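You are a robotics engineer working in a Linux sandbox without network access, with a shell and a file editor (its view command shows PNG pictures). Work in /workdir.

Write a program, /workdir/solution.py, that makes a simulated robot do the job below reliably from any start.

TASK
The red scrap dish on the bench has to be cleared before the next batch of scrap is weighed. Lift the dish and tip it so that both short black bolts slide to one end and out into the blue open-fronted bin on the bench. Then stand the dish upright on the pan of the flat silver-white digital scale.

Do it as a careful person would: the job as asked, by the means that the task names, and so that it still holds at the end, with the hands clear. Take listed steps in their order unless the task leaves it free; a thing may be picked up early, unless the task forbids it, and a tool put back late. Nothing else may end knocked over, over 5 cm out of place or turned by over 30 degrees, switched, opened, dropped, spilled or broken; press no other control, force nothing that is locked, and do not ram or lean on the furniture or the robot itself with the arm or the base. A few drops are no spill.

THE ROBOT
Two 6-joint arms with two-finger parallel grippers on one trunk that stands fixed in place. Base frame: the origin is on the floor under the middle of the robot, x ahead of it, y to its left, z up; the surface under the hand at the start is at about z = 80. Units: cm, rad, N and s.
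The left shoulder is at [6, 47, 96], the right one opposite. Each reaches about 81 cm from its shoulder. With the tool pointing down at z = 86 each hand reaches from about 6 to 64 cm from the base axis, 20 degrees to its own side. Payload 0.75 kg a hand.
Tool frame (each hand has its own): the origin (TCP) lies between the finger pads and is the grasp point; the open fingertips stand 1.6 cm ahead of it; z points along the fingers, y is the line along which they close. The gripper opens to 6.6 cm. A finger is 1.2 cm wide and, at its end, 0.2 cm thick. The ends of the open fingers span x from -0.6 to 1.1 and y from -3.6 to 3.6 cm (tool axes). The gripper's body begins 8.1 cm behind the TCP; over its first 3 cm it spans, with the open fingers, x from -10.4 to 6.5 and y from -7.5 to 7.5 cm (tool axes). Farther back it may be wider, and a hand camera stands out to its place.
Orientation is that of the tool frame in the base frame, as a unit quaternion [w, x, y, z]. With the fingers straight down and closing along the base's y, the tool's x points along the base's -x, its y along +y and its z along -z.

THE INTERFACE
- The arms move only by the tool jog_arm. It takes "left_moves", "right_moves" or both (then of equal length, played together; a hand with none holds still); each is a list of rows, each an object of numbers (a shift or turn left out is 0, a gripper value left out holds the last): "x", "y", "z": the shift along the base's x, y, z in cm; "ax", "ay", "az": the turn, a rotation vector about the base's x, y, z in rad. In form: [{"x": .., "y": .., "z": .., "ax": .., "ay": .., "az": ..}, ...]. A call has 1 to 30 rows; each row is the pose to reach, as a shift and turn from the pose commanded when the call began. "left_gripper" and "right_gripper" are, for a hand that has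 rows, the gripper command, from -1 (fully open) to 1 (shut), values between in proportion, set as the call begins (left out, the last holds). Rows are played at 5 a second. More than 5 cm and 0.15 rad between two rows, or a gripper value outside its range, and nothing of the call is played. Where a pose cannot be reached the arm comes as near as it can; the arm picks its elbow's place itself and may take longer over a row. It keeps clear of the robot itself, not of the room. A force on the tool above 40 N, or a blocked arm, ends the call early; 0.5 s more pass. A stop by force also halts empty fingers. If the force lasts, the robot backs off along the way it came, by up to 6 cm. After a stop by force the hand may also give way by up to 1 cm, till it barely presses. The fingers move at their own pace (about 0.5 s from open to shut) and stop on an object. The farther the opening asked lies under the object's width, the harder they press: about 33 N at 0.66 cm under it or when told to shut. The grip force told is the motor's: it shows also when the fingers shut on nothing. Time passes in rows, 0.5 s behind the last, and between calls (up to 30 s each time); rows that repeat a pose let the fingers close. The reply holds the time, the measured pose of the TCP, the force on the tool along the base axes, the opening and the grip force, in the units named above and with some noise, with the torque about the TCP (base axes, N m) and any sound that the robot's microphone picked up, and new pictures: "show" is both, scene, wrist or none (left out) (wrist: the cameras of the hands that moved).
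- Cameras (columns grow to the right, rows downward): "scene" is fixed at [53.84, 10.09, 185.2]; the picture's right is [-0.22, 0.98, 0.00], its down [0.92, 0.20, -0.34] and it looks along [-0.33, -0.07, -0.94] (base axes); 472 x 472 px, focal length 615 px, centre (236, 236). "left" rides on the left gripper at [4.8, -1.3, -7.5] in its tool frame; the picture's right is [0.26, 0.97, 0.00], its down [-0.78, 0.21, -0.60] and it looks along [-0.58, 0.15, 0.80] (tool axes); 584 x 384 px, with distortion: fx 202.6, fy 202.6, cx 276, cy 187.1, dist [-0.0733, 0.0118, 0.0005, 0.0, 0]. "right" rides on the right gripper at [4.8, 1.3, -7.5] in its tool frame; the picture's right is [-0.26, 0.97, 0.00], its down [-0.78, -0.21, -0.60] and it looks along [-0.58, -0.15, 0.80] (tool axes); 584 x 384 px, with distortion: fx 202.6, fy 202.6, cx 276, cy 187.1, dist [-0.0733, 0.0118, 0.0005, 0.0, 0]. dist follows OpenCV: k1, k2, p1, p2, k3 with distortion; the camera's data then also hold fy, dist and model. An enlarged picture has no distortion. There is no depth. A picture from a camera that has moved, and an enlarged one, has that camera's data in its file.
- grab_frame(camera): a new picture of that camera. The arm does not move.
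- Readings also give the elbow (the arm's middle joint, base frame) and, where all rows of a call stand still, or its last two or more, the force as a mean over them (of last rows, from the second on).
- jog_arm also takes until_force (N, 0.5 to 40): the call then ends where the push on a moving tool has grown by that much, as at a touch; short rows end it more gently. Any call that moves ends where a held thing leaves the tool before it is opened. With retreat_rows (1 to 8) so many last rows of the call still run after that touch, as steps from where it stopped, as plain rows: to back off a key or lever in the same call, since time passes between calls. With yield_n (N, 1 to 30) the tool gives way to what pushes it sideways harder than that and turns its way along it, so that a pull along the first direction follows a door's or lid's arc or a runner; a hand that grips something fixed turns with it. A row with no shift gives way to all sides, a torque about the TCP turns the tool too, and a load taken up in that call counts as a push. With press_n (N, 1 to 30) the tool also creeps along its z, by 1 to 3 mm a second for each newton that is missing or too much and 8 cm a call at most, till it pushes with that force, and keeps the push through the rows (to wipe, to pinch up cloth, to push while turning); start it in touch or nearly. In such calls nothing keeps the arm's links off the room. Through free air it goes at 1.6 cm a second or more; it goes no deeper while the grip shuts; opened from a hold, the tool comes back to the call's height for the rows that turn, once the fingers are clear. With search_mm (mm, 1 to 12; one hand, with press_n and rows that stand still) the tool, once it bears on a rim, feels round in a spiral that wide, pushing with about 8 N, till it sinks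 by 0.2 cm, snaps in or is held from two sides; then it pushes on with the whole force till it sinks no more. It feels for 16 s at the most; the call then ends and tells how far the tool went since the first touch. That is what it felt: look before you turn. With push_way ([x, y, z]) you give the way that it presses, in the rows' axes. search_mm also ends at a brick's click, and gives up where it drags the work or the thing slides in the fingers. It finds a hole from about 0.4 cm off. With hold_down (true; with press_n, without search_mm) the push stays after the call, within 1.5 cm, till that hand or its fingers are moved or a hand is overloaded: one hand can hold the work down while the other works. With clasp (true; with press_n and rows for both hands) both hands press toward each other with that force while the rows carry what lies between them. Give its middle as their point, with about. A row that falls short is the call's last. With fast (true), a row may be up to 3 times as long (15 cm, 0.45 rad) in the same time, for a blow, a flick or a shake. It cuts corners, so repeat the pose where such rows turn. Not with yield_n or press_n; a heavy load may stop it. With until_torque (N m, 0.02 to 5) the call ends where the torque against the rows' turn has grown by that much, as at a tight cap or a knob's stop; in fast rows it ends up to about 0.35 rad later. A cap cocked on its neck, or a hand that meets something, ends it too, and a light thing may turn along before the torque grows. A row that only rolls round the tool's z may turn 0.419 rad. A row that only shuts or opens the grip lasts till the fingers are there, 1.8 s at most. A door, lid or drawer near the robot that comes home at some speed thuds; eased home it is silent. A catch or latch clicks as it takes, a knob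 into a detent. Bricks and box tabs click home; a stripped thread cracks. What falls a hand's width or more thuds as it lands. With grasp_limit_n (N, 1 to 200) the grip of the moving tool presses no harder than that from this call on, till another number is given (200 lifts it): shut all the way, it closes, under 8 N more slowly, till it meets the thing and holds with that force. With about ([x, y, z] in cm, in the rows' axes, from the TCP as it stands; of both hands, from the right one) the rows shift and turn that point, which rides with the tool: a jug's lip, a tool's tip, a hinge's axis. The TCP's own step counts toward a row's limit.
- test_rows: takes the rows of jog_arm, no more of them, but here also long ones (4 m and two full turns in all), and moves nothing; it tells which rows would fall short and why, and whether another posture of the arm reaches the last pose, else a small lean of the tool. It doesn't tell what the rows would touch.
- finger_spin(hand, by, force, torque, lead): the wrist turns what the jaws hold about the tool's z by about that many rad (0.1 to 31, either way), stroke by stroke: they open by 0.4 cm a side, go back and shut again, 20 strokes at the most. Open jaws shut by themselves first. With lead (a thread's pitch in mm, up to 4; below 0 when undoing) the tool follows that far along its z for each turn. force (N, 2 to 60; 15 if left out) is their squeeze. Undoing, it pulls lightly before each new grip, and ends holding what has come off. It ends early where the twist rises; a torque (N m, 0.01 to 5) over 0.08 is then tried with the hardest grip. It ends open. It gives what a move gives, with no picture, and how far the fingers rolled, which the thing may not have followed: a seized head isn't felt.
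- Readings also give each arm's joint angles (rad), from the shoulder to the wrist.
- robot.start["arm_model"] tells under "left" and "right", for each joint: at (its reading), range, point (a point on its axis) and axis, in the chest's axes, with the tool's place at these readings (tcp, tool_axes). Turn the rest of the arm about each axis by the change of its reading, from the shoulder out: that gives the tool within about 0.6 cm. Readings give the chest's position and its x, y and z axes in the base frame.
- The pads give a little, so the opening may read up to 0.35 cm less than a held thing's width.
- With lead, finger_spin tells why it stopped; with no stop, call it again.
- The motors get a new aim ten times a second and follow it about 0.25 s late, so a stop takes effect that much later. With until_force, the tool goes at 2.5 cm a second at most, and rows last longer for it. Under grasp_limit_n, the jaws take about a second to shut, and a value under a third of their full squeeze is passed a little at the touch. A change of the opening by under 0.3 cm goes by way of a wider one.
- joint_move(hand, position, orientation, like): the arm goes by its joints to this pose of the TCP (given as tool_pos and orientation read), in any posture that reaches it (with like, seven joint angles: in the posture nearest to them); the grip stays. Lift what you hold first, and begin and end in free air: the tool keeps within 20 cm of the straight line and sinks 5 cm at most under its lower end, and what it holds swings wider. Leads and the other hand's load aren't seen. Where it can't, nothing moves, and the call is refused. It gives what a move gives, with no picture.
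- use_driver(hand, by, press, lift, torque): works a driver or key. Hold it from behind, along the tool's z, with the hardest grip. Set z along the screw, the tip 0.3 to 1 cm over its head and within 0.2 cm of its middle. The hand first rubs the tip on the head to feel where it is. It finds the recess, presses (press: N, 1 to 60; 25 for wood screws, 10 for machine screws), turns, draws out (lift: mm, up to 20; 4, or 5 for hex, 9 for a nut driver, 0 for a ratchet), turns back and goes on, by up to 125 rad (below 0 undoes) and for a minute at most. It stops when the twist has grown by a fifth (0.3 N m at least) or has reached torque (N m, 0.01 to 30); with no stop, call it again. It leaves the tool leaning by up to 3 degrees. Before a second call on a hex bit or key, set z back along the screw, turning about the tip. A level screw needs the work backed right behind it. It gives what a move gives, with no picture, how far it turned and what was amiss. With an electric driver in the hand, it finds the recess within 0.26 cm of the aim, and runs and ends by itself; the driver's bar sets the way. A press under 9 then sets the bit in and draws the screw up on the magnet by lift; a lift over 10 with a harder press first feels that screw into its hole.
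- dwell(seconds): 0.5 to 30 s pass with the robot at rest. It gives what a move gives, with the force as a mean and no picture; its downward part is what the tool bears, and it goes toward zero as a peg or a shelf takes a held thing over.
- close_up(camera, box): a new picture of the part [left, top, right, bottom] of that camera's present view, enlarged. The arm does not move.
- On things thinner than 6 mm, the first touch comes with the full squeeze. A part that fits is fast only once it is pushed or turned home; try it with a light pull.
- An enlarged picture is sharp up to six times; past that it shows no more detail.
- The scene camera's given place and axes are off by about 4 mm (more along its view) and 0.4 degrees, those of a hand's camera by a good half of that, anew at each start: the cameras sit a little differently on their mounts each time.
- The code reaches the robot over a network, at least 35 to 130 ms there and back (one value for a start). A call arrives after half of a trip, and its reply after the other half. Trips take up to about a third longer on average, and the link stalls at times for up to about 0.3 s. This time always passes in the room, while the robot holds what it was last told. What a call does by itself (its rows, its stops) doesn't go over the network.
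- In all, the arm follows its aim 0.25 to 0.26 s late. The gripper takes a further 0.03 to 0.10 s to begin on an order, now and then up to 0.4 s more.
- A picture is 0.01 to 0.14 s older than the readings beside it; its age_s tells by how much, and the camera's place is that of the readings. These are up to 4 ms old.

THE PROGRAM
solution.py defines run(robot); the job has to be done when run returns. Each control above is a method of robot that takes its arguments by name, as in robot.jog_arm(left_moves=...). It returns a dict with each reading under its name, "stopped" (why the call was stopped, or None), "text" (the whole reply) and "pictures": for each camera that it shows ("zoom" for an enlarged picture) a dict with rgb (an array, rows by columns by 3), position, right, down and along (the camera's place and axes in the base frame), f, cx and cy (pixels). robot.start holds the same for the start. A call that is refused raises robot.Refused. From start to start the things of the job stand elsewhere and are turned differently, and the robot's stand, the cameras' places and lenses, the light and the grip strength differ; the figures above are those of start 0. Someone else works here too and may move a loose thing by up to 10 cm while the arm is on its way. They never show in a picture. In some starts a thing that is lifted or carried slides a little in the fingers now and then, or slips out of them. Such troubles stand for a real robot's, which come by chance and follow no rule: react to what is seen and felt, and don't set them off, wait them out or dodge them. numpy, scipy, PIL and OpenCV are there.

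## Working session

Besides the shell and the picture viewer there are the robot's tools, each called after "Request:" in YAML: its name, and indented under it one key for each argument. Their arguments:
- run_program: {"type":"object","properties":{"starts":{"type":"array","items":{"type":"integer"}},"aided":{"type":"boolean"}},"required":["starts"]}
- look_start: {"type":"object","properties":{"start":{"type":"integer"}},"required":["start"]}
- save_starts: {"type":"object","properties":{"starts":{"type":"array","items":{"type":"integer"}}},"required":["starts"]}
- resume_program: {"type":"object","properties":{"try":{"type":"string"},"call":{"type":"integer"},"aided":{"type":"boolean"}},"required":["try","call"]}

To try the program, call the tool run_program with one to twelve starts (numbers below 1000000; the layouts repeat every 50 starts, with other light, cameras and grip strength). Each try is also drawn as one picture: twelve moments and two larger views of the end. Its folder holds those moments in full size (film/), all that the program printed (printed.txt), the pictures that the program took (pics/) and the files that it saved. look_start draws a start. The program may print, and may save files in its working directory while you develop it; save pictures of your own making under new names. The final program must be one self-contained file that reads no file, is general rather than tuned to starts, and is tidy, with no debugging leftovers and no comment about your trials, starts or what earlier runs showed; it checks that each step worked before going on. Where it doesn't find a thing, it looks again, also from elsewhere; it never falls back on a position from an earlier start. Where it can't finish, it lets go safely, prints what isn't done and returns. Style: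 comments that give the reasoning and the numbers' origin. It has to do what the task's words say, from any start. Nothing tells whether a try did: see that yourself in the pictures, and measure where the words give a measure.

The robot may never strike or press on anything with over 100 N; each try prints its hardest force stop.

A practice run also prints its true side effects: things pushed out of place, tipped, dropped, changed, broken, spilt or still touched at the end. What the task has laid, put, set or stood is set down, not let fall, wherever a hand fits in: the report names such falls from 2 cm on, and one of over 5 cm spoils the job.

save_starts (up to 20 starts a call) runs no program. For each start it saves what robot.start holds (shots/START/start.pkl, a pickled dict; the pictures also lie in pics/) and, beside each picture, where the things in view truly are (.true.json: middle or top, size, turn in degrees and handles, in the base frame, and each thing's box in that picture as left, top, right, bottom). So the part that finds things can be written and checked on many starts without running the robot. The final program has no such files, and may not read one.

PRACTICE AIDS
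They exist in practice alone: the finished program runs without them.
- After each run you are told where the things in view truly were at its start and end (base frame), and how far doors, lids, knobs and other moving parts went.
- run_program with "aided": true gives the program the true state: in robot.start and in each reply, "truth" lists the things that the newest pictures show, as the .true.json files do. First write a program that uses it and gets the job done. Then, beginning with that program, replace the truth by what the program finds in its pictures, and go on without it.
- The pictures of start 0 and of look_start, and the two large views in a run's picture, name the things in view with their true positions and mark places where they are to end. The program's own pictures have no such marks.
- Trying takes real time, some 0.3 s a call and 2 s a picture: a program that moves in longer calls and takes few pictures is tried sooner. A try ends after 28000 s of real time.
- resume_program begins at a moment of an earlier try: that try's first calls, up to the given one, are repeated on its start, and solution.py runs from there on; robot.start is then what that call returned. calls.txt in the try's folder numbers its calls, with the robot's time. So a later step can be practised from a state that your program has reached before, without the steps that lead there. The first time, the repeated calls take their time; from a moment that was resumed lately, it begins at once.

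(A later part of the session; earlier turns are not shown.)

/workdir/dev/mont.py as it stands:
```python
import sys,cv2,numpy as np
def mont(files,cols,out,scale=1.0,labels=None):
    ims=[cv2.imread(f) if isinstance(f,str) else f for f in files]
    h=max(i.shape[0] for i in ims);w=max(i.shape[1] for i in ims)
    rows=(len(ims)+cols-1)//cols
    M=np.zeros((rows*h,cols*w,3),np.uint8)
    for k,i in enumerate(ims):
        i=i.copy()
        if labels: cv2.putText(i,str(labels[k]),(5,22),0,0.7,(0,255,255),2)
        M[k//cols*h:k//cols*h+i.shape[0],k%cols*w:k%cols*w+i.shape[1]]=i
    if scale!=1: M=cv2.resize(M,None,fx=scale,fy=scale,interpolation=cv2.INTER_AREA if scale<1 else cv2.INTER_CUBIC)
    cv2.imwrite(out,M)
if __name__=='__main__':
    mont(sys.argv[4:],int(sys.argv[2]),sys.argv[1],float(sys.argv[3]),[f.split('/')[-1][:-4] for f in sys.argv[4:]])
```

View /workdir/runs/054_start8124/film.png

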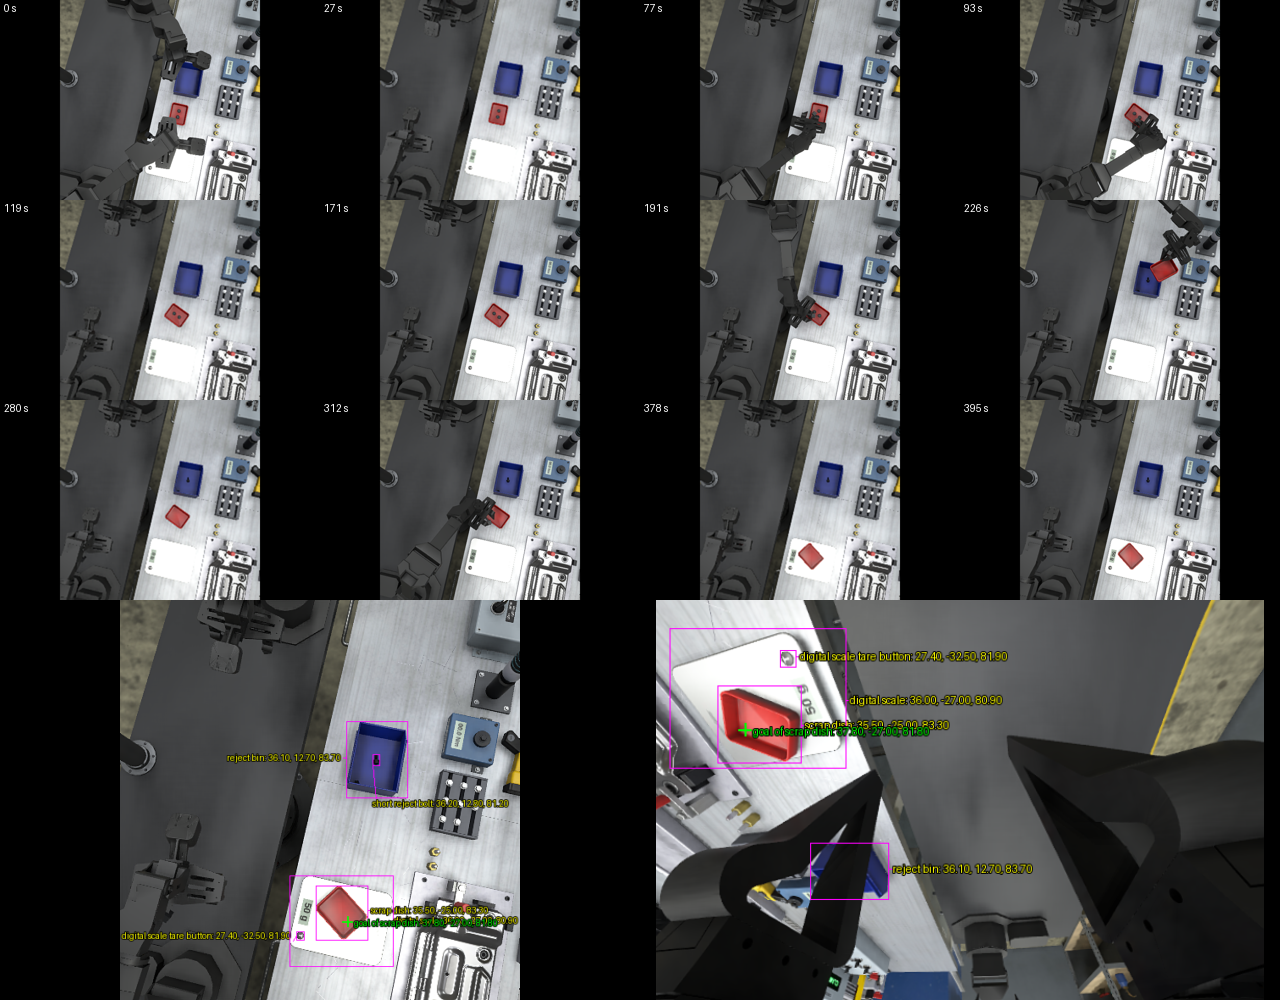

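```bash
cd /workdir && cat src/d_plan.py
```

```text
# ---------------------------------------------------------------- planning

MARGIN = 1.3          # least gap to anything: the readings are off by about 1 cm
SIDE_MARGIN = 3.0     # the same, plus up to 1.7 cm that friction bends a long move
CARRY_MARGIN = 3.7    # the same, plus 0.7 cm for the sag of the held dish
EDGE_MARGIN = 5.5     # the same, plus a slide in the fingers: the dish must not catch on an edge
PINCH_HEIGHT = 2.6    # of the TCP in the dish: the fingertips stay 0.5 cm off its floor
HOVER = 3.3           # over the grasp: the fingertips are then 1.2 cm above the rim
STAGE = 8.0           # over the grasp: the hand's camera has the whole dish in view
TIP_STEP = 5          # degrees between the poses of the tipping
SAFE_TIP = 70         # degrees; the end wall still holds the bolts safely
ON_END = 90           # the end wall is level
FULL_TIP = 125        # steel slides off it at 110 to 114, and the reading may be 8 too high
EXTRA_TIP = 20        # at most so much more for a bolt that lingers
STRIP = 23.0          # depth of the free strip along the bench's front edge
BOLT_SEAT = 0.9       # ahead of the TCP: a bolt's middle when the fingertips touch the bench
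LIP_RISES = (0.3, 1.0, 2.0, 3.5, 5.0, 7.0)    # over the least height, to keep the hand off the bin


def hand_points():
    """Points along all edges of the hand, and how much of the margin each may use up."""
    points, allowance = [], []
    for index, part in enumerate(hand_parts(WALL_OPENING)):
        pairs = np.array([(a, b) for i, a in enumerate(part) for b in part[:i]])
        shares = np.linspace(0, 1, 7)[:, None, None]
        dense = (pairs[:, 0] * shares + pairs[:, 1] * (1 - shares)).reshape(-1, 3)
        dense = np.vstack([part, dense[np.unique(np.round(dense / 2), axis=0,
                                                 return_index=True)[1]]])
        points.append(dense)
        # The fingertips are guided by the hand's camera, so they may come 1 cm nearer.
        allowance.append(np.full(len(dense), 1.0 if index in (0, 2) else 0.0))
    return np.vstack(points), np.concatenate(allowance)


HAND_POINTS, HAND_ALLOWANCE = hand_points()
DISH_POINTS = np.vstack([ring(5, 4, 1.1, 0), corners((-2.5, 0, 2.5), (-4, 0, 4), (0,)),
                         corners((-5, 5), (0,), (0,))])


def swept(path, points):
    path = np.asarray(path)
    return points @ path[:, :3, :3].transpose(0, 2, 1) + path[:, None, :3, 3]


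@dataclass
class World:
    """What was last seen. `back` is the x at which the working strip of the bench ends."""
    dish: np.ndarray = None
    bin: np.ndarray = None
    scale: np.ndarray = None
    back: float = np.inf
    strays: tuple = ()    # places of spilled bolts

    def blocks(self, points):
        """For each thing in the way, the points' level distance from it and the z of its top."""
        x, y = points[..., 0], points[..., 1]
        things = [(ground_gap(points, T, size), BENCH + size[2])
                  for T, size in ((self.bin, BIN_SIZE), (self.scale, SCALE_SIZE)) if T is not None]
        return things + [(x - 22, 84),                                   # the robot's stand
                         (np.hypot(x - 6, np.abs(y) - 47) - 11, 101),    # the arms' bases
                         (self.back + 4 - x, 88),      # behind the strip stand low fixtures
                         (self.back + 11 - x, 130)]    # and then tall tools

    def gaps(self, points):
        z = points[..., 2]
        return np.min([z - BENCH] + [corner_gap(gap, z - top) for gap, top in self.blocks(points)],
                      axis=0)

    def hand_gap(self, path):
        return (self.gaps(swept(path, HAND_POINTS)) + HAND_ALLOWANCE).min()

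    def lift_needed(self, points):
        """How far each row of points must rise to pass safely over all that is not tall."""
        safe = [np.where(gap < SIDE_MARGIN, top + EDGE_MARGIN, BENCH + CARRY_MARGIN)
                for gap, top in self.blocks(points) if top < BENCH + 10]
        return (np.max(safe, axis=0) - points[..., 2]).max(-1)


def pinch(end, side, along, lean):
    """The tool's pose in the dish's frame for a pinch on a long wall.

    The fingers lean toward the pouring end (`end` is its sign on the dish's x), with the
    camera on that side. The lean is taken off the angle that the wrist must turn through
    to tip the dish, and it lengthens the reach.
    """
    z = X * end * np.sin(lean) - Z * np.cos(lean)
    x = X * end * np.cos(lean) + Z * np.sin(lean)
    return pose((end * along, side * (DISH_SIZE[1] - DISH_WALL) / 2, PINCH_HEIGHT),
                np.c_[x, np.cross(z, x), z])


def eased(grasp):
    """The grasp to stand the dish down with. If it has swung so far in the fingers that the
    hand's back would touch the bench, it goes down aslant and swings back as it lands."""
    grasp = grasp @ pose(0, turn(Y * min(42 * DEG - np.arcsin(grasp[2, 0]), 0)))
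    # However deep the pinch looks, the dish's floor keeps the fingertips off the bench.
    return raised(grasp, max(PINCH_HEIGHT - grasp[2, 3], 0))


def lip_of(grasp):
    """The middle of the rim at the pouring end, which is on the camera's side of the hand."""
    return np.array([np.sign(grasp[0, 0]) * DISH_SIZE[0] / 2, 0, DISH_SIZE[2]])


def can_hold(world, arm, dish, grasp):
    """Whether the arm can go straight down to this grasp and up again."""
    path = [raised(dish @ grasp, height) for height in (STAGE, HOVER, 0)]
    return arm.leeway(path) > 0.1 and world.hand_gap(path) > MARGIN


def can_surely_hold(world, arm, spot, grasp):
    """The same for a dish that is yet to be stood there, up to 0.7 cm and 5 degrees off."""
    return all(can_hold(world, arm, spot @ level(x, y, 0, yaw * DEG), grasp)
               for x, y, yaw in corners((-0.5, 0.5), (-0.5, 0.5), (-5, 5)))


def grasps(world, arm, dish, bolts=(), holds=can_hold, leans=(30, 20, 10, 0)):
    """The pinches that the arm can take, with their costs, best first."""
    bolts = apply(inv(dish), np.reshape(bolts, (-1, 3)))
    found = []
    for end, side, along, lean in product((1, -1), (1, -1), (-1.5, 0.0, 1.5), leans):
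        if lean > 30:
            along = max(along, -0.8)    # else the inner finger's back would meet the end wall
        grasp = pinch(end, side, along, lean * DEG)
        if holds(world, arm, dish, grasp):
            # The inner fingertip needs a patch of 3.2 x 2.2 cm along the wall, free of bolts.
            finger = apply(grasp, Z * FINGERTIP / 2)
            crowding = max((min(2.5 - abs(x - finger[0]), 3.1 - abs(y - finger[1]))
                            for x, y, _ in bolts), default=0.0)
            ease = min(arm.leeway([dish @ grasp]), 0.3)
            found.append((3 * max(crowding, 0) + 0.3 * along + 0.05 * abs(lean - 30) - 2 * ease,
                          grasp))
    return sorted(found, key=lambda entry: entry[0])


def carry_path(world, arm, grasp, start, end, spare=0):
    """Tool poses that take the level dish from pose to pose as low as is safe, or None."""
    turning = wrap(yaw_of(end) - yaw_of(start))
    turns = [turning] + ([turning - np.sign(turning) * 2 * np.pi] if abs(turning) > 1 else [])
    shares = np.linspace(0, 1, 25)
    body = np.vstack([DISH_POINTS, apply(grasp, HAND_POINTS)])
    # The turn may come late or early, and the way may bow toward the arm's shoulder:
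    # either keeps the wrist within reach while it swings round the dish.
    for bow, whole_turn, (begin, finish) in product((0, 6, 12), turns,
                                                    ((0, 1), (0.4, 1), (0, 0.6))):
        places = start[:2, 3] + np.outer(shares, end[:2, 3] - start[:2, 3])
        inward = arm.shoulder[:2] - places
        places += bow * np.sin(np.pi * shares)[:, None] * inward / norm(inward, axis=1)[:, None]
        yaws = yaw_of(start) + whole_turn * np.clip((shares - begin) / (finish - begin), 0, 1)
        across = [level(*place, BENCH, yaw) for place, yaw in zip(places, yaws)]
        if arm.leeway([raised(T, 8) @ grasp for T in across[2:]]) < -0.2:
            continue
        lifts = world.lift_needed(swept(across, body))
        lifts[[0, -1]] = np.maximum(lifts[[0, -1]], (start[2, 3] - BENCH, end[2, 3] - BENCH))
        # Ramps of 1 in 1.5 lead up to and down from each high place.
        lifts = (lifts - norm(places - places[:, None], axis=-1) / 1.5).max(-1)
        across = [raised(T, lift) for T, lift in zip(across, lifts)] + [end]
        path = [T @ grasp for T in across]
        # A dish that has slid in the fingers may leave the arm tight at the very beginning.
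        if (arm.leeway(path) > -0.1 + 0.17 * spare and arm.leeway(path[2:]) > 0.06 + 0.07 * spare
                and min(world.hand_gap(path[2:]),
                        world.gaps(swept(across[2:], DISH_POINTS)).min()) > MARGIN):
            return path
    return None


def tipping(world, grasp, heading, lip_height):
    """Dish poses, TIP_STEP apart, that tip it about its lip, which stays over one spot."""
    lip = lip_of(grasp)
    # The bolts should land 1.5 cm behind the bin's middle, away from the low front; they
    # leave the lip with a little speed and come down about 1 cm beyond it.
    spot = apply(world.bin, Y * 1.5) - turn(Z * heading) @ X
    angles = np.arange(0, FULL_TIP + EXTRA_TIP + 1, TIP_STEP) * DEG
    # Until the dish is on end its bottom edge hangs under the lip, and the arm lags.
    heights = lip_height + np.maximum(np.cos(angles), 0) * (lip[2] + CARRY_MARGIN - MARGIN)
    return [pose((*spot[:2], height) - axes @ lip, axes) for height, axes in zip(
        heights, turn(Z * heading) @ spin(Y, angles) @ turn(Z * np.pi * (lip[0] < 0)))]


@dataclass
class Pour:
    cost: float
    way_there: list    # tool poses
    tipping: list      # dish poses


def plan_pour(world, arm, grasp, start, rises=LIP_RISES, spare=0):
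    """The heading that lets the lip stay lowest with room for the wrist, or None.

    `spare` (0 or 1) asks for enough room that a pinch a little off its plan will do too.
    """
    options = []
    for heading in np.arange(0, 360, 10) * DEG:
        for rise in rises:
            dishes = tipping(world, grasp, heading, BENCH + BIN_SIZE[2] + MARGIN + rise)
            path = [T @ grasp for T in dishes[:FULL_TIP // TIP_STEP + 1]]
            leeway = arm.leeway(path)
            if leeway < -0.3:
                break
            gap = world.hand_gap(path[::-5]) if leeway > 0.06 + 0.07 * spare else 0.0
            if gap > MARGIN + 0.3 + 0.4 * spare:
                options.append((rise - 0.7 * min(gap, 4) - 6 * min(leeway, 0.3), dishes))
                if gap > 4:
                    break
    for cost, dishes in sorted(options, key=lambda entry: entry[0])[:25]:
        way_there = carry_path(world, arm, grasp, start, dishes[0], spare)
        if way_there:
            return Pour(cost, way_there, dishes)
    return None


def grasp_for_pouring(world, arm, dish, bolts, holds, leans=(40, 30, 20, 10, 0), rises=LIP_RISES):
    """The pinch that suits both the bolts' places and the pour, or None."""
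    tried, options = [], []
    for cost, grasp in grasps(world, arm, dish, bolts, holds, leans):
        # The two best for each wall and end are enough to choose from.
        kind = (grasp[0, 0] > 0, grasp[1, 3] > 0)
        if tried.count(kind) < 2:
            tried.append(kind)
            pour = plan_pour(world, arm, grasp, dish, rises, spare=1)
            if pour:
                options.append((cost + pour.cost, grasp))
    return min(options, key=lambda entry: entry[0])[1] if options else None


# A bolt that falls far might bounce over the bin's low front. A lip up to 5 cm over the walls
# will do; else it is worth moving the dish to where it can be held for a lip 3.3 cm over them.
grasp_for_fair_pouring = partial(grasp_for_pouring, rises=LIP_RISES[:4])
grasp_for_low_pouring = partial(grasp_for_pouring, leans=(40, 30), rises=LIP_RISES[:3])


def plan_set_down(world, arm, grasp, start, spots, suits=None):
    """The first spot that suits and on which the arm can stand the dish, and the way; or None."""
    for spot in spots:
        if can_hold(world, arm, spot, eased(grasp)):
            path = carry_path(world, arm, grasp, start, raised(spot, CARRY_MARGIN))
            if path and (suits is None or suits(spot)):
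                return spot, path
    return None


def pan_spots(world, arm, grasp, start):
    """The middle of the pan with the dish turned this way or that, the easiest first."""
    spots = [level(*apply(world.scale, PAN), yaw_of(world.scale) + yaw * DEG)
             for yaw in range(0, 360, 30)]
    return sorted(spots, key=lambda T: apart(T, start)[1] - 10 * min(arm.leeway([T @ grasp]), 0.3))


def grasp_for_weighing(world, arm, dish, bolts, holds):
    """A pinch with which the arm can take the dish to the pan, or None."""
    for _, grasp in grasps(world, arm, dish, bolts, holds):
        if plan_set_down(world, arm, grasp, dish, pan_spots(world, arm, grasp, dish)):
            return grasp
    return None


def bench_spots(world):
    """Free places for the dish between the two arms, the most open and central first."""
    found = []
    for behind, y, yaw in product((12, 14, 10, 16), range(-14, 15, 2), range(0, 360, 30)):
        spot = level(world.back - behind, y, BENCH, yaw * DEG)    # all lie within the STRIP
        points = apply(spot, DISH_POINTS)
        gap = min(ground_gap(points, world.bin, BIN_SIZE).min(),
                  ground_gap(points, world.scale, SCALE_SIZE).min(),
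                  *(ground_gap(bolt, spot, DISH_SIZE) - BOLT_RADIUS for bolt in world.strays))
        if gap > 2.5:
            found.append((0.15 * abs(y) + 0.1 * abs(behind - 13) + 0.02 * abs(yaw % 180 - 90)
                          - 0.5 * min(gap, 7), spot))
    return [spot for _, spot in sorted(found, key=lambda entry: entry[0])]


def plan_fetch(world, arm, bolt):
    """Tool poses that pick a bolt up and that lay it in the middle of the dish, or None."""
    def astride(T, lean):
        return T @ pose(0, turn(Y * (180 - lean) * DEG)) @ pose(-Z * BOLT_SEAT)

    def room(T):
        # The hand's points are those of the narrower opening, so they are shifted both ways.
        wider = [raised(T, 0.5) @ pose(Y * side * (BOLT_OPENING - WALL_OPENING) / 2)
                 for side in (-1, 1)]
        return min(world.hand_gap(wider), MARGIN + 10 * (arm.leeway([T, raised(T, STAGE)]) - 0.1))

    def room_by_dish(T):
        tips = apply(T, corners((-1.5, 1.5), np.linspace(-3.8, 3.8, 5), (0,)))    # at its rim
        return min(room(T), MARGIN + ground_gap(tips, world.dish, DISH_SIZE).min())

    for lean in (0, 15, 30):    # the same for both, so that the bolt is laid as it lay
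        pick = max((astride(level(*bolt, yaw * DEG), lean) for yaw in range(0, 360, 15)),
                   key=room_by_dish)
        lay = max((astride(world.dish @ level(0, 0, DISH_WALL + BOLT_RADIUS, yaw), lean)
                   for yaw in (0, np.pi)), key=room)
        if min(room_by_dish(pick), room(lay)) > MARGIN:
            return pick, lay
    return None


def free_path(world, arm, start, end):
    """A way for the empty hand that keeps above both of its ends and clear of everything."""
    def gap(path):
        dip = min(T[2, 3] for T in path) - min(start[2, 3], end[2, 3])
        return min(world.hand_gap(path), 5 + dip) if arm.leeway(path) > 0 else 0.0

    ways = []
    for height in (0, 6, 12):
        first, last = (raised(T, height if T[2, 3] < 105 else 0) for T in (start, end))
        ways.append([first] + arm.swing(first, last) + [end])
    return max(ways, key=lambda path: min(gap(path), 4))


def lookout(world, arm, place):
    """The easiest tool pose in which the hand's camera looks down on a place from 29 cm."""
    # Leaning by 10 degrees puts the place between the fingertips and the picture's top.
    lean = pose((3.4, 0, 21), turn(Y * 190 * DEG))
    poses = [level(*place[:2], BENCH, yaw * DEG) @ lean for yaw in range(0, 360, 20)]
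    return max(poses, key=lambda T: min(arm.leeway([T]), world.hand_gap([T]) / 10, 0.3)
               - 0.05 * apart(T, arm.rest)[1])
```

```bash
cd /workdir && python3 dev/mont.py dev/m.png 3 1.0 runs/054_start8124/pics/004_scene.png runs/054_start8124/pics/210_scene.png runs/054_start8124/pics/199_zoom.png runs/054_start8124/pics/020_right.png runs/054_start8124/pics/208_right.png runs/054_start8587/pics/076_zoom.png; cat src/b_vision.py
```

```text
# ---------------------------------------------------------------- seeing

class View:
    """A picture with its camera. `robot_parts` are convex point sets that block the view."""

    slack = 0.02      # round their outlines: 1.7 cm at the arms' distance from the scene camera
    standing = (5.0, 5.0, 0.05, 0.005, 0.005, 0.5)    # spread of a thing that stands level
    reach = np.inf    # how far away a thing may be for its place to be trusted

    def __init__(self, camera, picture, robot_parts):
        self.camera, self.robot_parts, self.cover = camera, robot_parts, []
        self.rgb = cv2.GaussianBlur(picture["rgb"].astype(np.float32), (0, 0), 0.7)
        axes = np.c_[picture["right"], picture["down"], picture["along"]]
        self.T = pose(picture["position"], Rotation.from_matrix(axes).as_matrix())
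        self.K = np.array([[picture["f"], 0, picture["cx"]],
                           [0, picture.get("fy", picture["f"]), picture["cy"]], [0, 0, 1.0]])
        self.dist = np.array(picture.get("dist", np.zeros(5)), float)
        self.size = np.array(self.rgb.shape[1::-1])

    def past(self, dish):
        """The same view, for things that a dish at this pose may cover."""
        view = copy(self)
        view.cover = [] if dish is None else [apply(dish, DISH)]
        return view

    def flatten(self, points):
        """Base-frame points on the ideal image plane at distance 1."""
        seen = (np.asarray(points) - self.T[:3, 3]) @ self.T[:3, :3]
        return seen[..., :2] / np.maximum(seen[..., 2:], 0.3)

    def pixels(self, points):
        flat = self.flatten(points)
        r2 = np.minimum((flat ** 2).sum(-1, keepdims=True), 5)    # the lens model's range
        flat = flat * (1 + self.dist[0] * r2 + self.dist[1] * r2 ** 2)
        return flat * self.K.diagonal()[:2] + self.K[:2, 2]

    def undistort(self, pixels):
        pixels = np.asarray(pixels, float).reshape(-1, 1, 2)
        return cv2.undistortPointsIter(pixels, self.K, self.dist, None, None, (3, 20, 1e-6))[:, 0]

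    def on_plane(self, pixels, z):
        flat = self.undistort(pixels)
        rays = np.c_[flat, np.ones(len(flat))] @ self.T[:3, :3].T
        return self.T[:3, 3] + rays * (z - self.T[2, 3]) / np.minimum(rays[:, 2:], -1e-3)

    def distance(self, point):
        return norm(point - self.T[:3, 3])

    def sample(self, image, points):
        """The image's values where a 2-D array of base-frame points is seen."""
        return cv2.remap(image, self.pixels(points).astype(np.float32), None, cv2.INTER_LINEAR,
                         borderMode=cv2.BORDER_REPLICATE)

    def clear(self, pixels):
        """Which pixels lie within the picture and are not covered."""
        flat = self.undistort(pixels)

        def under(shapes):
            return np.any([outside(self.flatten(s), flat) < self.slack for s in shapes], axis=0)

        covered = (under(self.robot_parts) & self.opaque(pixels)) | under(self.cover)
        return ((pixels > 2) & (pixels < self.size - 3)).all(1) & ~covered

    def opaque(self, pixels):
        return True

    def dark(self):
        """Fingers and bolts reach grey level 100 in bright light; the bench has 150 and more."""
        return self.rgb.max(-1) < 130

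    def excess(self, channel):
        """How far one colour stands out over the others, in grey levels."""
        return self.rgb[..., channel] - np.delete(self.rgb, channel, -1).max(-1)

    def tint(self, channel):
        """The same as a share of the brightness; the 15 calms the grain in the dark."""
        return self.excess(channel) / (self.rgb[..., channel] + 15)


class HandView(View):
    """The fingers are so near the lens that its mount's play shifts them by 30 pixels.
    So they are given a wide outline, of which only the dark grey part counts as finger."""

    slack = 0.1
    standing = (5.0, 5.0, 1.5, 0.1, 0.1, 0.5)    # the hand's read pose is off by up to 6 degrees
    reach = 36.0                                 # farther off, that makes more than 4 cm

    def opaque(self, pixels):
        finger = self.dark() & (self.excess(0) < RED_DISH.excess)
        columns, rows = np.clip(pixels, 0, self.size - 1).astype(int).T
        return cv2.dilate(finger.astype(np.uint8), np.ones((7, 7), np.uint8))[rows, columns] > 0


@dataclass(frozen=True)
class Thing:
    shape: np.ndarray
    channel: int
    tint: float       # halfway between the grey bench (under 0.1) and the thing's palest wall
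    excess: float     # more than its reflection on the fingers (25 for the dish) shows
    area: tuple       # least and most cm^2 that it covers, seen from above


RED_DISH = Thing(DISH, 0, 0.24, 38, (22, 140))
BLUE_BIN = Thing(BIN, 2, 0.20, 8, (70, 400))


def patches(view, thing):
    """Outlines (in pixels) of the patches of the thing's colour, largest first."""
    mask = (view.tint(thing.channel) > thing.tint) & (view.excess(thing.channel) > thing.excess)
    mask = cv2.morphologyEx(mask.astype(np.uint8), cv2.MORPH_OPEN, np.ones((2, 2), np.uint8))

    def pure(contour):
        # In the dish and the bin the middle channel lies at most 0.22 of the way up from the
        # lowest to the highest; in sky-blue and steel-blue things it lies at 0.32 and more.
        inside = cv2.fillPoly(np.zeros_like(mask), [contour], 1) & mask
        low, middle, high = np.sort(np.median(view.rgb[inside > 0], axis=0))
        return middle - low < 0.27 * (high - low)

    found = cv2.findContours(mask, cv2.RETR_EXTERNAL, cv2.CHAIN_APPROX_NONE)[0]
    found = sorted((c for c in found if len(c) > 30 and pure(c)), key=cv2.contourArea, reverse=True)
    return [c[:, 0].astype(float) for c in found[:8]]


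def fit_outline(view, thing, outline, guess, spread):
    """The pose near `guess` whose silhouette fits the outline, and the share of it that does.

    `spread` tells how far the guess may be off along and about the thing's own x, y and z.
    """
    step = np.roll(outline, -3, 0) - np.roll(outline, 3, 0)
    outward = np.c_[-step[:, 1], step[:, 0]] / (norm(step, axis=1, keepdims=True) + 1e-9)
    edge = (outline + 0.4 * outward)[::max(1, len(outline) // 200)]    # contours run inside
    flat, true_edge = view.undistort(edge), view.clear(edge)
    if true_edge.sum() < 20:
        return guess, 0.0
    distance = view.distance(guess[:3, 3])
    grain = max(0.05, 0.7 * distance / view.K[0, 0])

    def moved(change):
        return guess @ pose(change[:3], turn(change[3:]))

    def gaps(change):
        return outside(view.flatten(apply(moved(change), thing.shape)), flat) * distance

    def misfit(change, scale):
        # Whatever covers the thing draws its outline inward, never outward: so points far
        # inside are forgiven and points outside are not.
        gap = gaps(change) / scale
        cost = np.where(gap > 0, 2 * np.sqrt(1 + gap ** 2) - 2, np.log1p(gap ** 2) * true_edge)
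        return np.r_[np.sign(gap) * np.sqrt(cost), 2 * change / spread]

    change = np.zeros(6)
    for scale in (6 * grain, grain):
        change = least_squares(misfit, change, x_scale=[1, 1, 1, 0.2, 0.2, 0.2],
                               args=(scale,), max_nfev=25, ftol=1e-4).x
    gap = gaps(change)
    counted = true_edge | (gap > 3 * grain)
    return moved(change), float(np.mean(np.abs(gap[counted]) < 3 * grain))


HAND_EYE = (4.0, 4.0, 4.0, 0.15, 0.15, 0.3)       # what a hand camera's read pose may be off
KNOWN_TILT = (4.0, 4.0, 4.0, 0.02, 0.02, 0.3)     # close by, the outline does not tell the tilt
PINCHED = (1.0, 0.15, 0.6, 0.03, 0.2, 0.03)       # a pinched wall can only slide in its plane
IN_AIR = (3.0, 3.0, 3.0, 0.1, 0.1, 0.1)


def beyond(view, thing, T, outline):
    """How far (cm) the points of an outline lie outside the silhouette of the thing at T."""
    shape = view.flatten(apply(T, thing.shape))
    return outside(shape, view.undistort(outline)) * view.distance(T[:3, 3])


def find_standing(view, thing, other_than=None):
    """Search a whole picture for a thing on the bench; gives its pose and the fit's share.

    Patches that the thing would account for at the pose `other_than` are passed over.
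    """
    best, best_share = None, 0.0
    height = thing.shape[:, 2].max()
    for outline in patches(view, thing):
        ground = view.on_plane(outline, BENCH + height / 2)[:, :2].astype(np.float32)
        (x, y), sides, angle = cv2.minAreaRect(ground)
        if (not thing.area[0] < sides[0] * sides[1] < thing.area[1]
                or view.distance((x, y, BENCH)) > view.reach
                or other_than is not None and beyond(view, thing, other_than, outline).max() < 1):
            continue
        for quarter in range(4 if thing is BLUE_BIN else 2):
            guess = level(x, y, BENCH, (angle + 90 * quarter) * DEG)
            T, share = fit_outline(view, thing, outline, guess, view.standing)
            if share > best_share:
                best, best_share = T, share
    return best, best_share


def track(view, thing, guess, spread):
    """Fit a thing that should be near `guess`; gives its pose and the fit's share."""
    for outline in patches(view, thing):
        if np.median(beyond(view, thing, guess, outline)) < 3:
            # Bays in the outline are highlights, bolts or the robot, never the thing's edge.
            flat = view.undistort(outline)
            return fit_outline(view, thing, outline[outside(flat, flat) * view.K[0, 0] > -4],
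                               guess, spread)
    return guess, 0.0


class ScaleFinder:
    """The scale has the bench's own grey, so it is known by its edge and its dark button."""

    def __init__(self, view):
        self.view = view
        self.grey = np.log(view.rgb.mean(-1) + 10)
        # Edge points with their normals, 16 to a side, short of the rounded corners.
        run, points, normals = np.linspace(-1, 1, 16)[:, None], [], []
        half = np.array(SCALE_SIZE) / 2
        for out, along in ((X, Y), (-X, Y), (Y, X), (-Y, X)):
            points.append(out * half + run * along * (half - SCALE_CORNER) + Z * SCALE_SIZE[2])
            normals.append(np.tile(out, (16, 1)))
        self.points, self.normals = np.vstack(points), np.vstack(normals)

    def greys(self, states, points):
        """Log brightness at points of the scale, for rows of its x, y and yaw."""
        placed = points.reshape(-1, 3) @ spin(Z, states[:, 2]).transpose(0, 2, 1)
        placed += np.c_[states[:, :2], np.full(len(states), BENCH)][:, None]
        return self.view.sample(self.grey, placed).reshape(len(states), *points.shape[:-1])

    def contrast(self, states, inward):
        """For each edge point, the range of log brightness over these distances inward."""
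        points = self.points - np.asarray(inward)[:, None, None] * self.normals
        return np.ptp(self.greys(states, points), axis=1)

    def button(self, states):
        """How much darker the button's place is than its surround (0 to 1)."""
        angle = np.linspace(0, 2 * np.pi, 12, endpoint=False)
        circle = np.c_[np.cos(angle), np.sin(angle), 0 * angle]
        spot, surround = np.median(
            self.greys(states, BUTTON + np.array([0.65 * circle, 1.6 * circle])), axis=2).T
        return np.clip((surround - spot) / 0.4, 0, 1)

    def plain(self, T):
        """The share of the uncovered pan that is light and smooth. Being polished steel, it
        may grow three times as bright from one corner to the other."""
        grid = corners(np.linspace(-7, 7, 8), np.linspace(-4, 9, 8), SCALE_SIZE[2:])
        grid = grid[self.view.clear(self.view.pixels(apply(T, grid)))]
        if len(grid) < 8:
            return 1.0
        grey = self.view.sample(self.grey, apply(T, grid)[None])[0]
        trend = grid @ np.linalg.lstsq(grid, grey, rcond=None)[0]
        return float(np.mean((np.abs(grey - trend) < 0.35) & (grey > np.log(75))))

    def in_sight(self, T):
        """Which of the edge points are uncovered, and whether the button is."""
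        visible = self.view.clear(self.view.pixels(apply(T, np.vstack([self.points, BUTTON]))))
        return visible[:-1], visible[-1]

    def refine(self, T):
        """The best pose near T and its score, which is 0.8 to 1 for the scale."""
        steps = np.arange(-4, 5)
        for step, reach in ((0.4, 0.5), (0.2, 0.5), (0.1, 0.35)):
            edge_visible, button_visible = self.in_sight(T)
            if min(edge_visible[:32].sum(), edge_visible[32:].sum()) < 8:
                return T, 0.0
            changes = step * corners(steps, steps, steps[1:-1] / 14)    # 14 cm to a corner
            states = changes + (*T[:2, 3], yaw_of(T))
            # A line all round (the bench's grain makes 0.03), none just inside, and the button.
            line = np.minimum(self.contrast(states, np.linspace(-reach, reach, 5)) / 0.12, 1)
            clutter = np.minimum(self.contrast(states, (0.8, 1.3)) / 0.25, 1)
            button = self.button(states) if button_visible else 0.7
            scores = (line - clutter)[:, edge_visible].mean(1) + 0.3 * (button - 1)
            x, y, yaw = states[np.argsort(scores)[-5:]].mean(0)
            T = level(x, y, BENCH, yaw)
        return T, scores.max() * self.plain(T)

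    def search(self):
        """The best pose and its score, from a plan view of all that is within reach."""
        cell, margin = 0.4, 36    # the margin, in cells, holds the scale's half diagonal
        xs, ys = np.arange(5, 80, cell), np.arange(-75, 75, cell)
        ground = corners(xs, ys, (BENCH + SCALE_SIZE[2],)).reshape(len(xs), len(ys), 3)
        slope = np.dstack(np.gradient(self.view.sample(self.grey, ground)))
        visible = self.view.clear(self.view.pixels(ground.reshape(-1, 3))).reshape(len(xs), -1)
        busy = np.minimum(norm(slope, axis=-1) / 0.06, 1) * visible
        inside = corners(np.linspace(-7, 7, 6), np.linspace(-5, 7, 6), (0,))

        def mean_at(image, offsets):
            rows, columns = np.array(image.shape) - 2 * margin
            cells = np.round(offsets[:, :2] / cell).astype(int) + margin
            return sum(image[i:i + rows, j:j + columns] for i, j in cells) / len(cells)

        tried = []
        for yaw in np.arange(0, 180, 3) * DEG:
            axes = turn(Z * yaw)
            lead = np.abs(slope @ axes[:2, 0]) - np.abs(slope @ axes[:2, 1])
            match = -mean_at(busy, inside @ axes.T)
            for sign, points in ((1, self.points[:32]), (-1, self.points[32:])):
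                line = cv2.dilate(np.clip(sign * lead / 0.04, 0, 1), np.ones((3, 3), np.uint8))
                match = match + mean_at(np.where(visible, line, 0.4), points @ axes.T) / 2
            peaks = (match == cv2.dilate(match, np.ones((7, 7), np.uint8))) & (match > 0.3)
            tried += [(match[i, j], xs[i + margin], ys[j + margin], yaw)
                      for i, j in np.argwhere(peaks)]
        picked = []
        for _, x, y, yaw in sorted(tried, reverse=True):
            if len(picked) < 6 and all(np.hypot(x - a, y - b) > 1.5 for a, b, _ in picked):
                picked.append((x, y, yaw))
        found = [self.refine(level(x, y, BENCH, yaw + flip))
                 for x, y, yaw in picked for flip in (0, np.pi)]
        return max((entry for entry in found if self.unmistakable(entry[0])),
                   key=lambda entry: entry[1], default=(None, 0.0))

    def unmistakable(self, T):
        """The bench's edge and grain can pass for the scale's sides, but not for its button."""
        edge_visible, button_visible = self.in_sight(T)
        dark = self.button(np.array([[T[0, 3], T[1, 3], yaw_of(T)]]))[0] > 0.4
        near = self.view.distance(T[:3, 3]) < self.view.reach
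        return near and edge_visible.mean() > 0.6 and button_visible and dark


def within(view, shape):
    """Mask of the uncovered pixels that lie inside the outline of a convex shape."""
    hull = cv2.convexHull(np.round(view.pixels(shape)).astype(np.int32))
    mask = cv2.fillConvexPoly(np.zeros(view.rgb.shape[:2], np.uint8), hull, 1) > 0
    if mask.any():
        mask[mask] = view.clear(np.argwhere(mask)[:, ::-1])
    return mask


def disc(diameter):
    size = max(3, int(diameter) | 1)
    return cv2.getStructuringElement(cv2.MORPH_ELLIPSE, (size, size))


def bolts_in(view, mask, middle):
    """Places of the bolts that a mask shows near the point `middle`, and at its height.

    A bolt covers 2 to 3.2 cm^2 whichever way it lies; a patch of over 4 is two bolts.
    """
    per_cm = view.K[0, 0] / ((middle - view.T[:3, 3]) @ view.T[:3, 2])
    mask = cv2.morphologyEx(mask.astype(np.uint8), cv2.MORPH_CLOSE, disc(0.3 * per_cm))
    mask = cv2.morphologyEx(mask, cv2.MORPH_OPEN, disc(0.45 * per_cm))
    count, labels = cv2.connectedComponents(mask)
    places = []
    for label in range(1, count):
        pixels = np.argwhere(labels == label)[:, ::-1]
        area = len(pixels) / per_cm ** 2
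        if 0.6 < area < 9:
            lengthwise = np.linalg.eigh(np.cov(pixels.T))[1][:, 1]
            parts = np.array_split(pixels[np.argsort(pixels @ lengthwise)], 2 if area > 4 else 1)
            places += [view.on_plane(part.mean(0), middle[2])[0] for part in parts]
    return places


def bolts_in_dish(view, dish):
    """A bolt mirrors up to a fifth of the dish's red. Glare has as little, but is not dark."""
    rim, red = within(view, apply(dish, ring(4.7, 3.7, 0.8, 3.0))), view.excess(0)
    if not rim.any():
        return []
    return bolts_in(view, rim & view.dark() & (red < 0.33 * np.median(red[rim])),
                    apply(dish, Z * 1.6))


def bolts_in_bin(view, bin_pose):
    """Even the shaded corners keep a third of the bin's blue; a bolt has less than a fifth."""
    mouth, blue = within(view, apply(bin_pose, BIN_MOUTH)), view.excess(2)
    if not mouth.any():
        return []
    return bolts_in(view, mouth & (blue < 0.23 * np.median(blue[mouth])), apply(bin_pose, Z * 1.2))


def specks(view, place, share):
    """Mask of the small things that have less than this share of the bench's brightness.

    The bench round them is judged by its weakest colour, so the dish and the bin are no bench.
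    """
    width = 3.5 * view.K[0, 0] / view.distance(place)    # more than a bolt is long
    return view.rgb.max(-1) < share * cv2.morphologyEx(view.rgb.min(-1), cv2.MORPH_CLOSE,
                                                       disc(width))


def bolts_on_bench(view, place, first_view=None):
    """A bolt has less than half of the bench's brightness. Screws, joints and the scale's
    display are as dark, but a fixed camera has seen them before, if only faintly."""
    mask = specks(view, place, 0.55) & (np.maximum(view.tint(0), view.tint(2)) < BLUE_BIN.tint)
    if first_view:
        mask &= ~specks(first_view, place, 0.8)
    return [bolt for bolt in bolts_in(view, mask, place) if view.clear(view.pixels([bolt]))[0]]
```

View /workdir/dev/m.png

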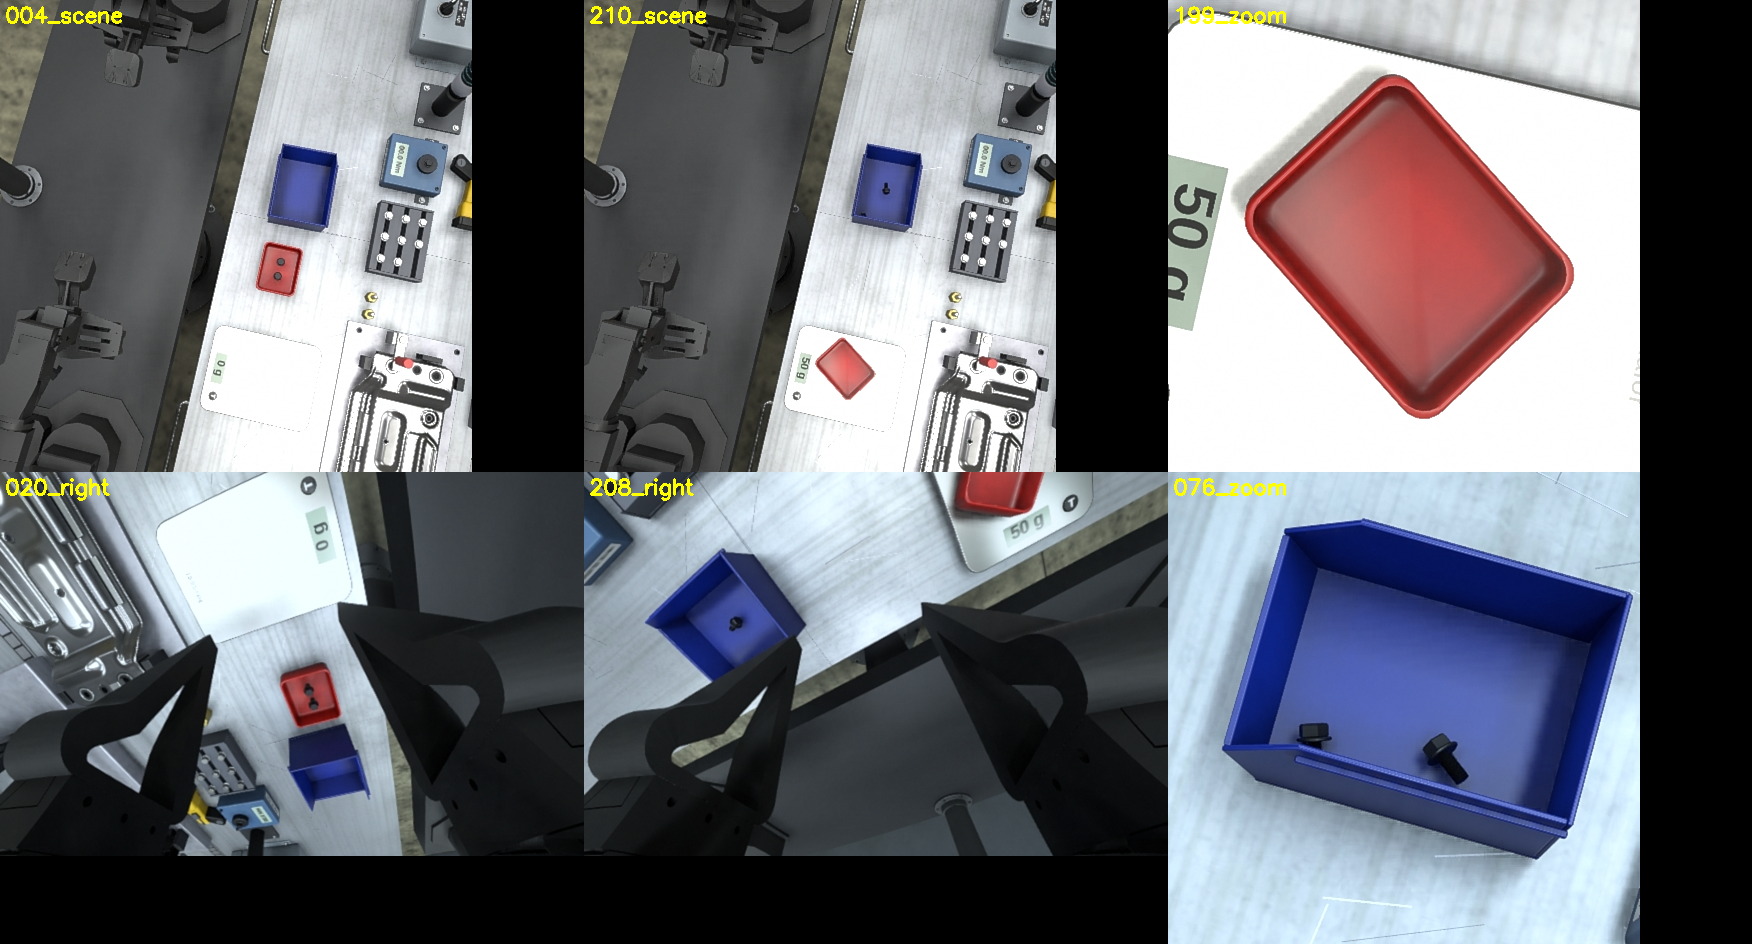

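```bash
cd /workdir && ls dev | tr '\n' ' '; echo; ls shots | wc -l; ls shots | tr '\n' ' '; echo; ls runs | wc -l; sed -n 80,175p solution.py; cat build.sh
```

```text
bins.pkl chk.py clear.py dishviews.pkl ed.py events.py exp1.py exp2.py exp3.py exp4.py fr.py geo.py hook.py kin.py lg.sh lib0.py lib1.py lip.py m.png mc.py mc.txt mc2.py mc_after.txt mc_before.txt mont.py nudge.py o0.txt o1.txt prof rows.pkl s026.png s030.png s045.png scenes.pkl scenes.py slides.py solution_037.py solution_052.py spill.py src_v1 src_v2 src_v3 sum.sh t1.py t10.py t11.py t12.py t13.py t14.py t15.py t16.py t17.py t18.py t19.py t2.py t20.py t21.py t22.py t23.py t24.py t25.py t26.py t27.py t28.py t29.py t3.py t30.py t31.py t32.py t33.py t34.py t35.py t36.py t37.py t38.py t39.py t4.py t40.py t41.py t42.py t43.py t44.py t45.py t46.py t47.py t48.py t5.py t50.py t51.py t52.py t53.py t54.py t55.py t56.py t57.py t58.py t59.py t6.py t7.py t8.py t9.py tab.py util.py 
80
0 1 10 11 12 13 130 14 15 16 17 18 180 19 2 201 202 203 204 205 206 207 208 209 210 211 212 213 214 215 216 217 218 219 220 221 222 223 224 225 226 227 228 229 230 231 250 251 252 253 254 255 256 257 258 259 260 261 262 263 264 265 266 267 268 269 270 271 272 273 274 275 3 4 5 6 7 8 80 9 
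226

def blend(A, B, share):
    axes = turn(share * rotvec(B[:3, :3] @ A[:3, :3].T)) @ A[:3, :3]
    return pose(A[:3, 3] + share * (B[:3, 3] - A[:3, 3]), axes)


def corners(xs, ys, zs):
    return np.array(list(product(xs, ys, zs)), float)


def ring(half_x, half_y, radius, z):
    """Points round a level rectangle with rounded corners."""
    angle = (np.linspace(0, 1, 5) + np.arange(4)[:, None]).ravel() * np.pi / 2
    x = np.repeat([1, -1, -1, 1], 5) * (half_x - radius) + radius * np.cos(angle)
    y = np.repeat([1, 1, -1, -1], 5) * (half_y - radius) + radius * np.sin(angle)
    return np.c_[x, y, np.full(20, z)]


def outside(shape, points):
    """How far 2-D points lie outside the convex hull of a 2-D shape (below 0 inside)."""
    hull = shape[cv2.convexHull(shape.astype(np.float32), returnPoints=False)[:, 0]]
    edge = np.roll(hull, -1, 0) - hull
    normal = np.c_[edge[:, 1], -edge[:, 0]] / (norm(edge, axis=1, keepdims=True) + 1e-12)
    return (points @ normal.T - (hull * normal).sum(1)).max(-1)


def corner_gap(a, b):
    """Distance from a square corner, given the distances from its two faces (below 0 inside)."""
    return np.hypot(np.maximum(a, 0), np.maximum(b, 0)) + np.minimum(np.maximum(a, b), 0)


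def ground_gap(points, T, size):
    """Level distance of points from the ground plan of a box that stands at T."""
    over = np.abs(apply(inv(T), points)) - np.array(size) / 2
    return corner_gap(over[..., 0], over[..., 1])


# ---------------------------------------------------------------- the things
# Sizes are the things' own, details are measured in enlarged pictures. Each thing's frame
# lies in the middle of its underside.

BENCH = 80.0
DISH_SIZE = (10.0, 8.0, 3.0)
DISH_WALL = 0.3
DISH = np.vstack([ring(5 - inset, 4 - inset, 1.1 - inset, z)    # rim and foot are rounded
                  for inset, z in ((0.12, 3.0), (0, 2.9), (0, 0.5), (0.15, 0.15), (0.5, 0))])
BIN_SIZE = (12.1, 16.5, 7.5)             # over the rails along its sides
BIN = np.vstack([corners((-5.5, 5.5), (-5.9, 8.25), (0.0,)),       # floor
                 corners((-5.5, 5.5), (-8.25,), (3.4,)),           # low, sloping front at -y
                 corners((-6.05, 6.05), (-4.7, 8.25), (7.4,))])    # rails
BIN_MOUTH = np.vstack([corners((-5.2, 5.2), (-7.9,), (3.4,)),
                       corners((-5.2, 5.2), (-4.7, 7.9), (7.4,))])
SCALE_SIZE = (17.0, 22.0, 1.8)
SCALE_CORNER = 2.2
BUTTON = np.array([5.5, -8.6, 1.8])      # the dark tare button, which must not be pressed
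PAN = np.array([0.0, 1.8, 1.8])          # middle of the weighing area, clear of the display
BOLTS = 2
BOLT_RADIUS = 0.9                        # of its flange; it is 2.5 cm long
FINGERTIP = 1.6                          # ahead of the TCP


def hand_parts(opening):
    """Corners of the hand's convex parts in tool axes, fingers first (from side views of it)."""
    parts = []
    for side in (-1, 1):
        def section(xs, ys, z):
            return corners(xs, side * (opening / 2 + np.array(ys)), (z,))
        waist = section((-2.3, 2.1), (0.5, 2.6), -3.6)
        parts.append(np.vstack([section((-0.6, 0.6), (0, 0.2), FINGERTIP), waist]))
        parts.append(np.vstack([waist, section((-2.7, 3.0), (0.7, 3.0), -5.0),
                                section((-2.7, 3.0), (0.8, 3.0), -6.0),
                                section((-2.3, 2.3), (0.8, 3.0), -8.1)]))
    return parts + [corners((-2.3, 3.2), (-7.6, 7.6), (-8.1, -11.0)),     # finger rail
                    corners((3.0, 6.6), (-2.5, 2.5), (-7.5, -10.2)),      # camera
                    corners((-3.0, -10.6), (-2.6, 2.6), (-10.2, -14.5)),  # bracket
                    corners((-3.5, 3.5), (-3.5, 3.5), (-11.0, -22.0))]    # wrist


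# ---------------------------------------------------------------- seeing

class View:
    """A picture with its camera. `robot_parts` are convex point sets that block the view."""

    slack = 0.02      # round their outlines: 1.7 cm at the arms' distance from the scene camera
    standing = (5.0, 5.0, 0.05, 0.005, 0.005, 0.5)    # spread of a thing that stands level
    reach = np.inf    # how far away a thing may be for its place to be trusted

    def __init__(self, camera, picture, robot_parts):
        self.camera, self.robot_parts, self.cover = camera, robot_parts, []
        self.rgb = cv2.GaussianBlur(picture["rgb"].astype(np.float32), (0, 0), 0.7)
        axes = np.c_[picture["right"], picture["down"], picture["along"]]
        self.T = pose(picture["position"], Rotation.from_matrix(axes).as_matrix())
        self.K = np.array([[picture["f"], 0, picture["cx"]],
                           [0, picture.get("fy", picture["f"]), picture["cy"]], [0, 0, 1.0]])
        self.dist = np.array(picture.get("dist", np.zeros(5)), float)
        self.size = np.array(self.rgb.shape[1::-1])
#!/bin/bash
cd /workdir
cat src/a_base.py src/b_vision.py src/c_arm.py src/d_plan.py src/e_job.py > solution.py
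[ "$1" = dev ] && cat dev/hook.py >> solution.py
[ -n "$2" ] && cat dev/$2.py >> solution.py
python3 -c "import ast;ast.parse(open('solution.py').read())" && wc -l solution.py
```

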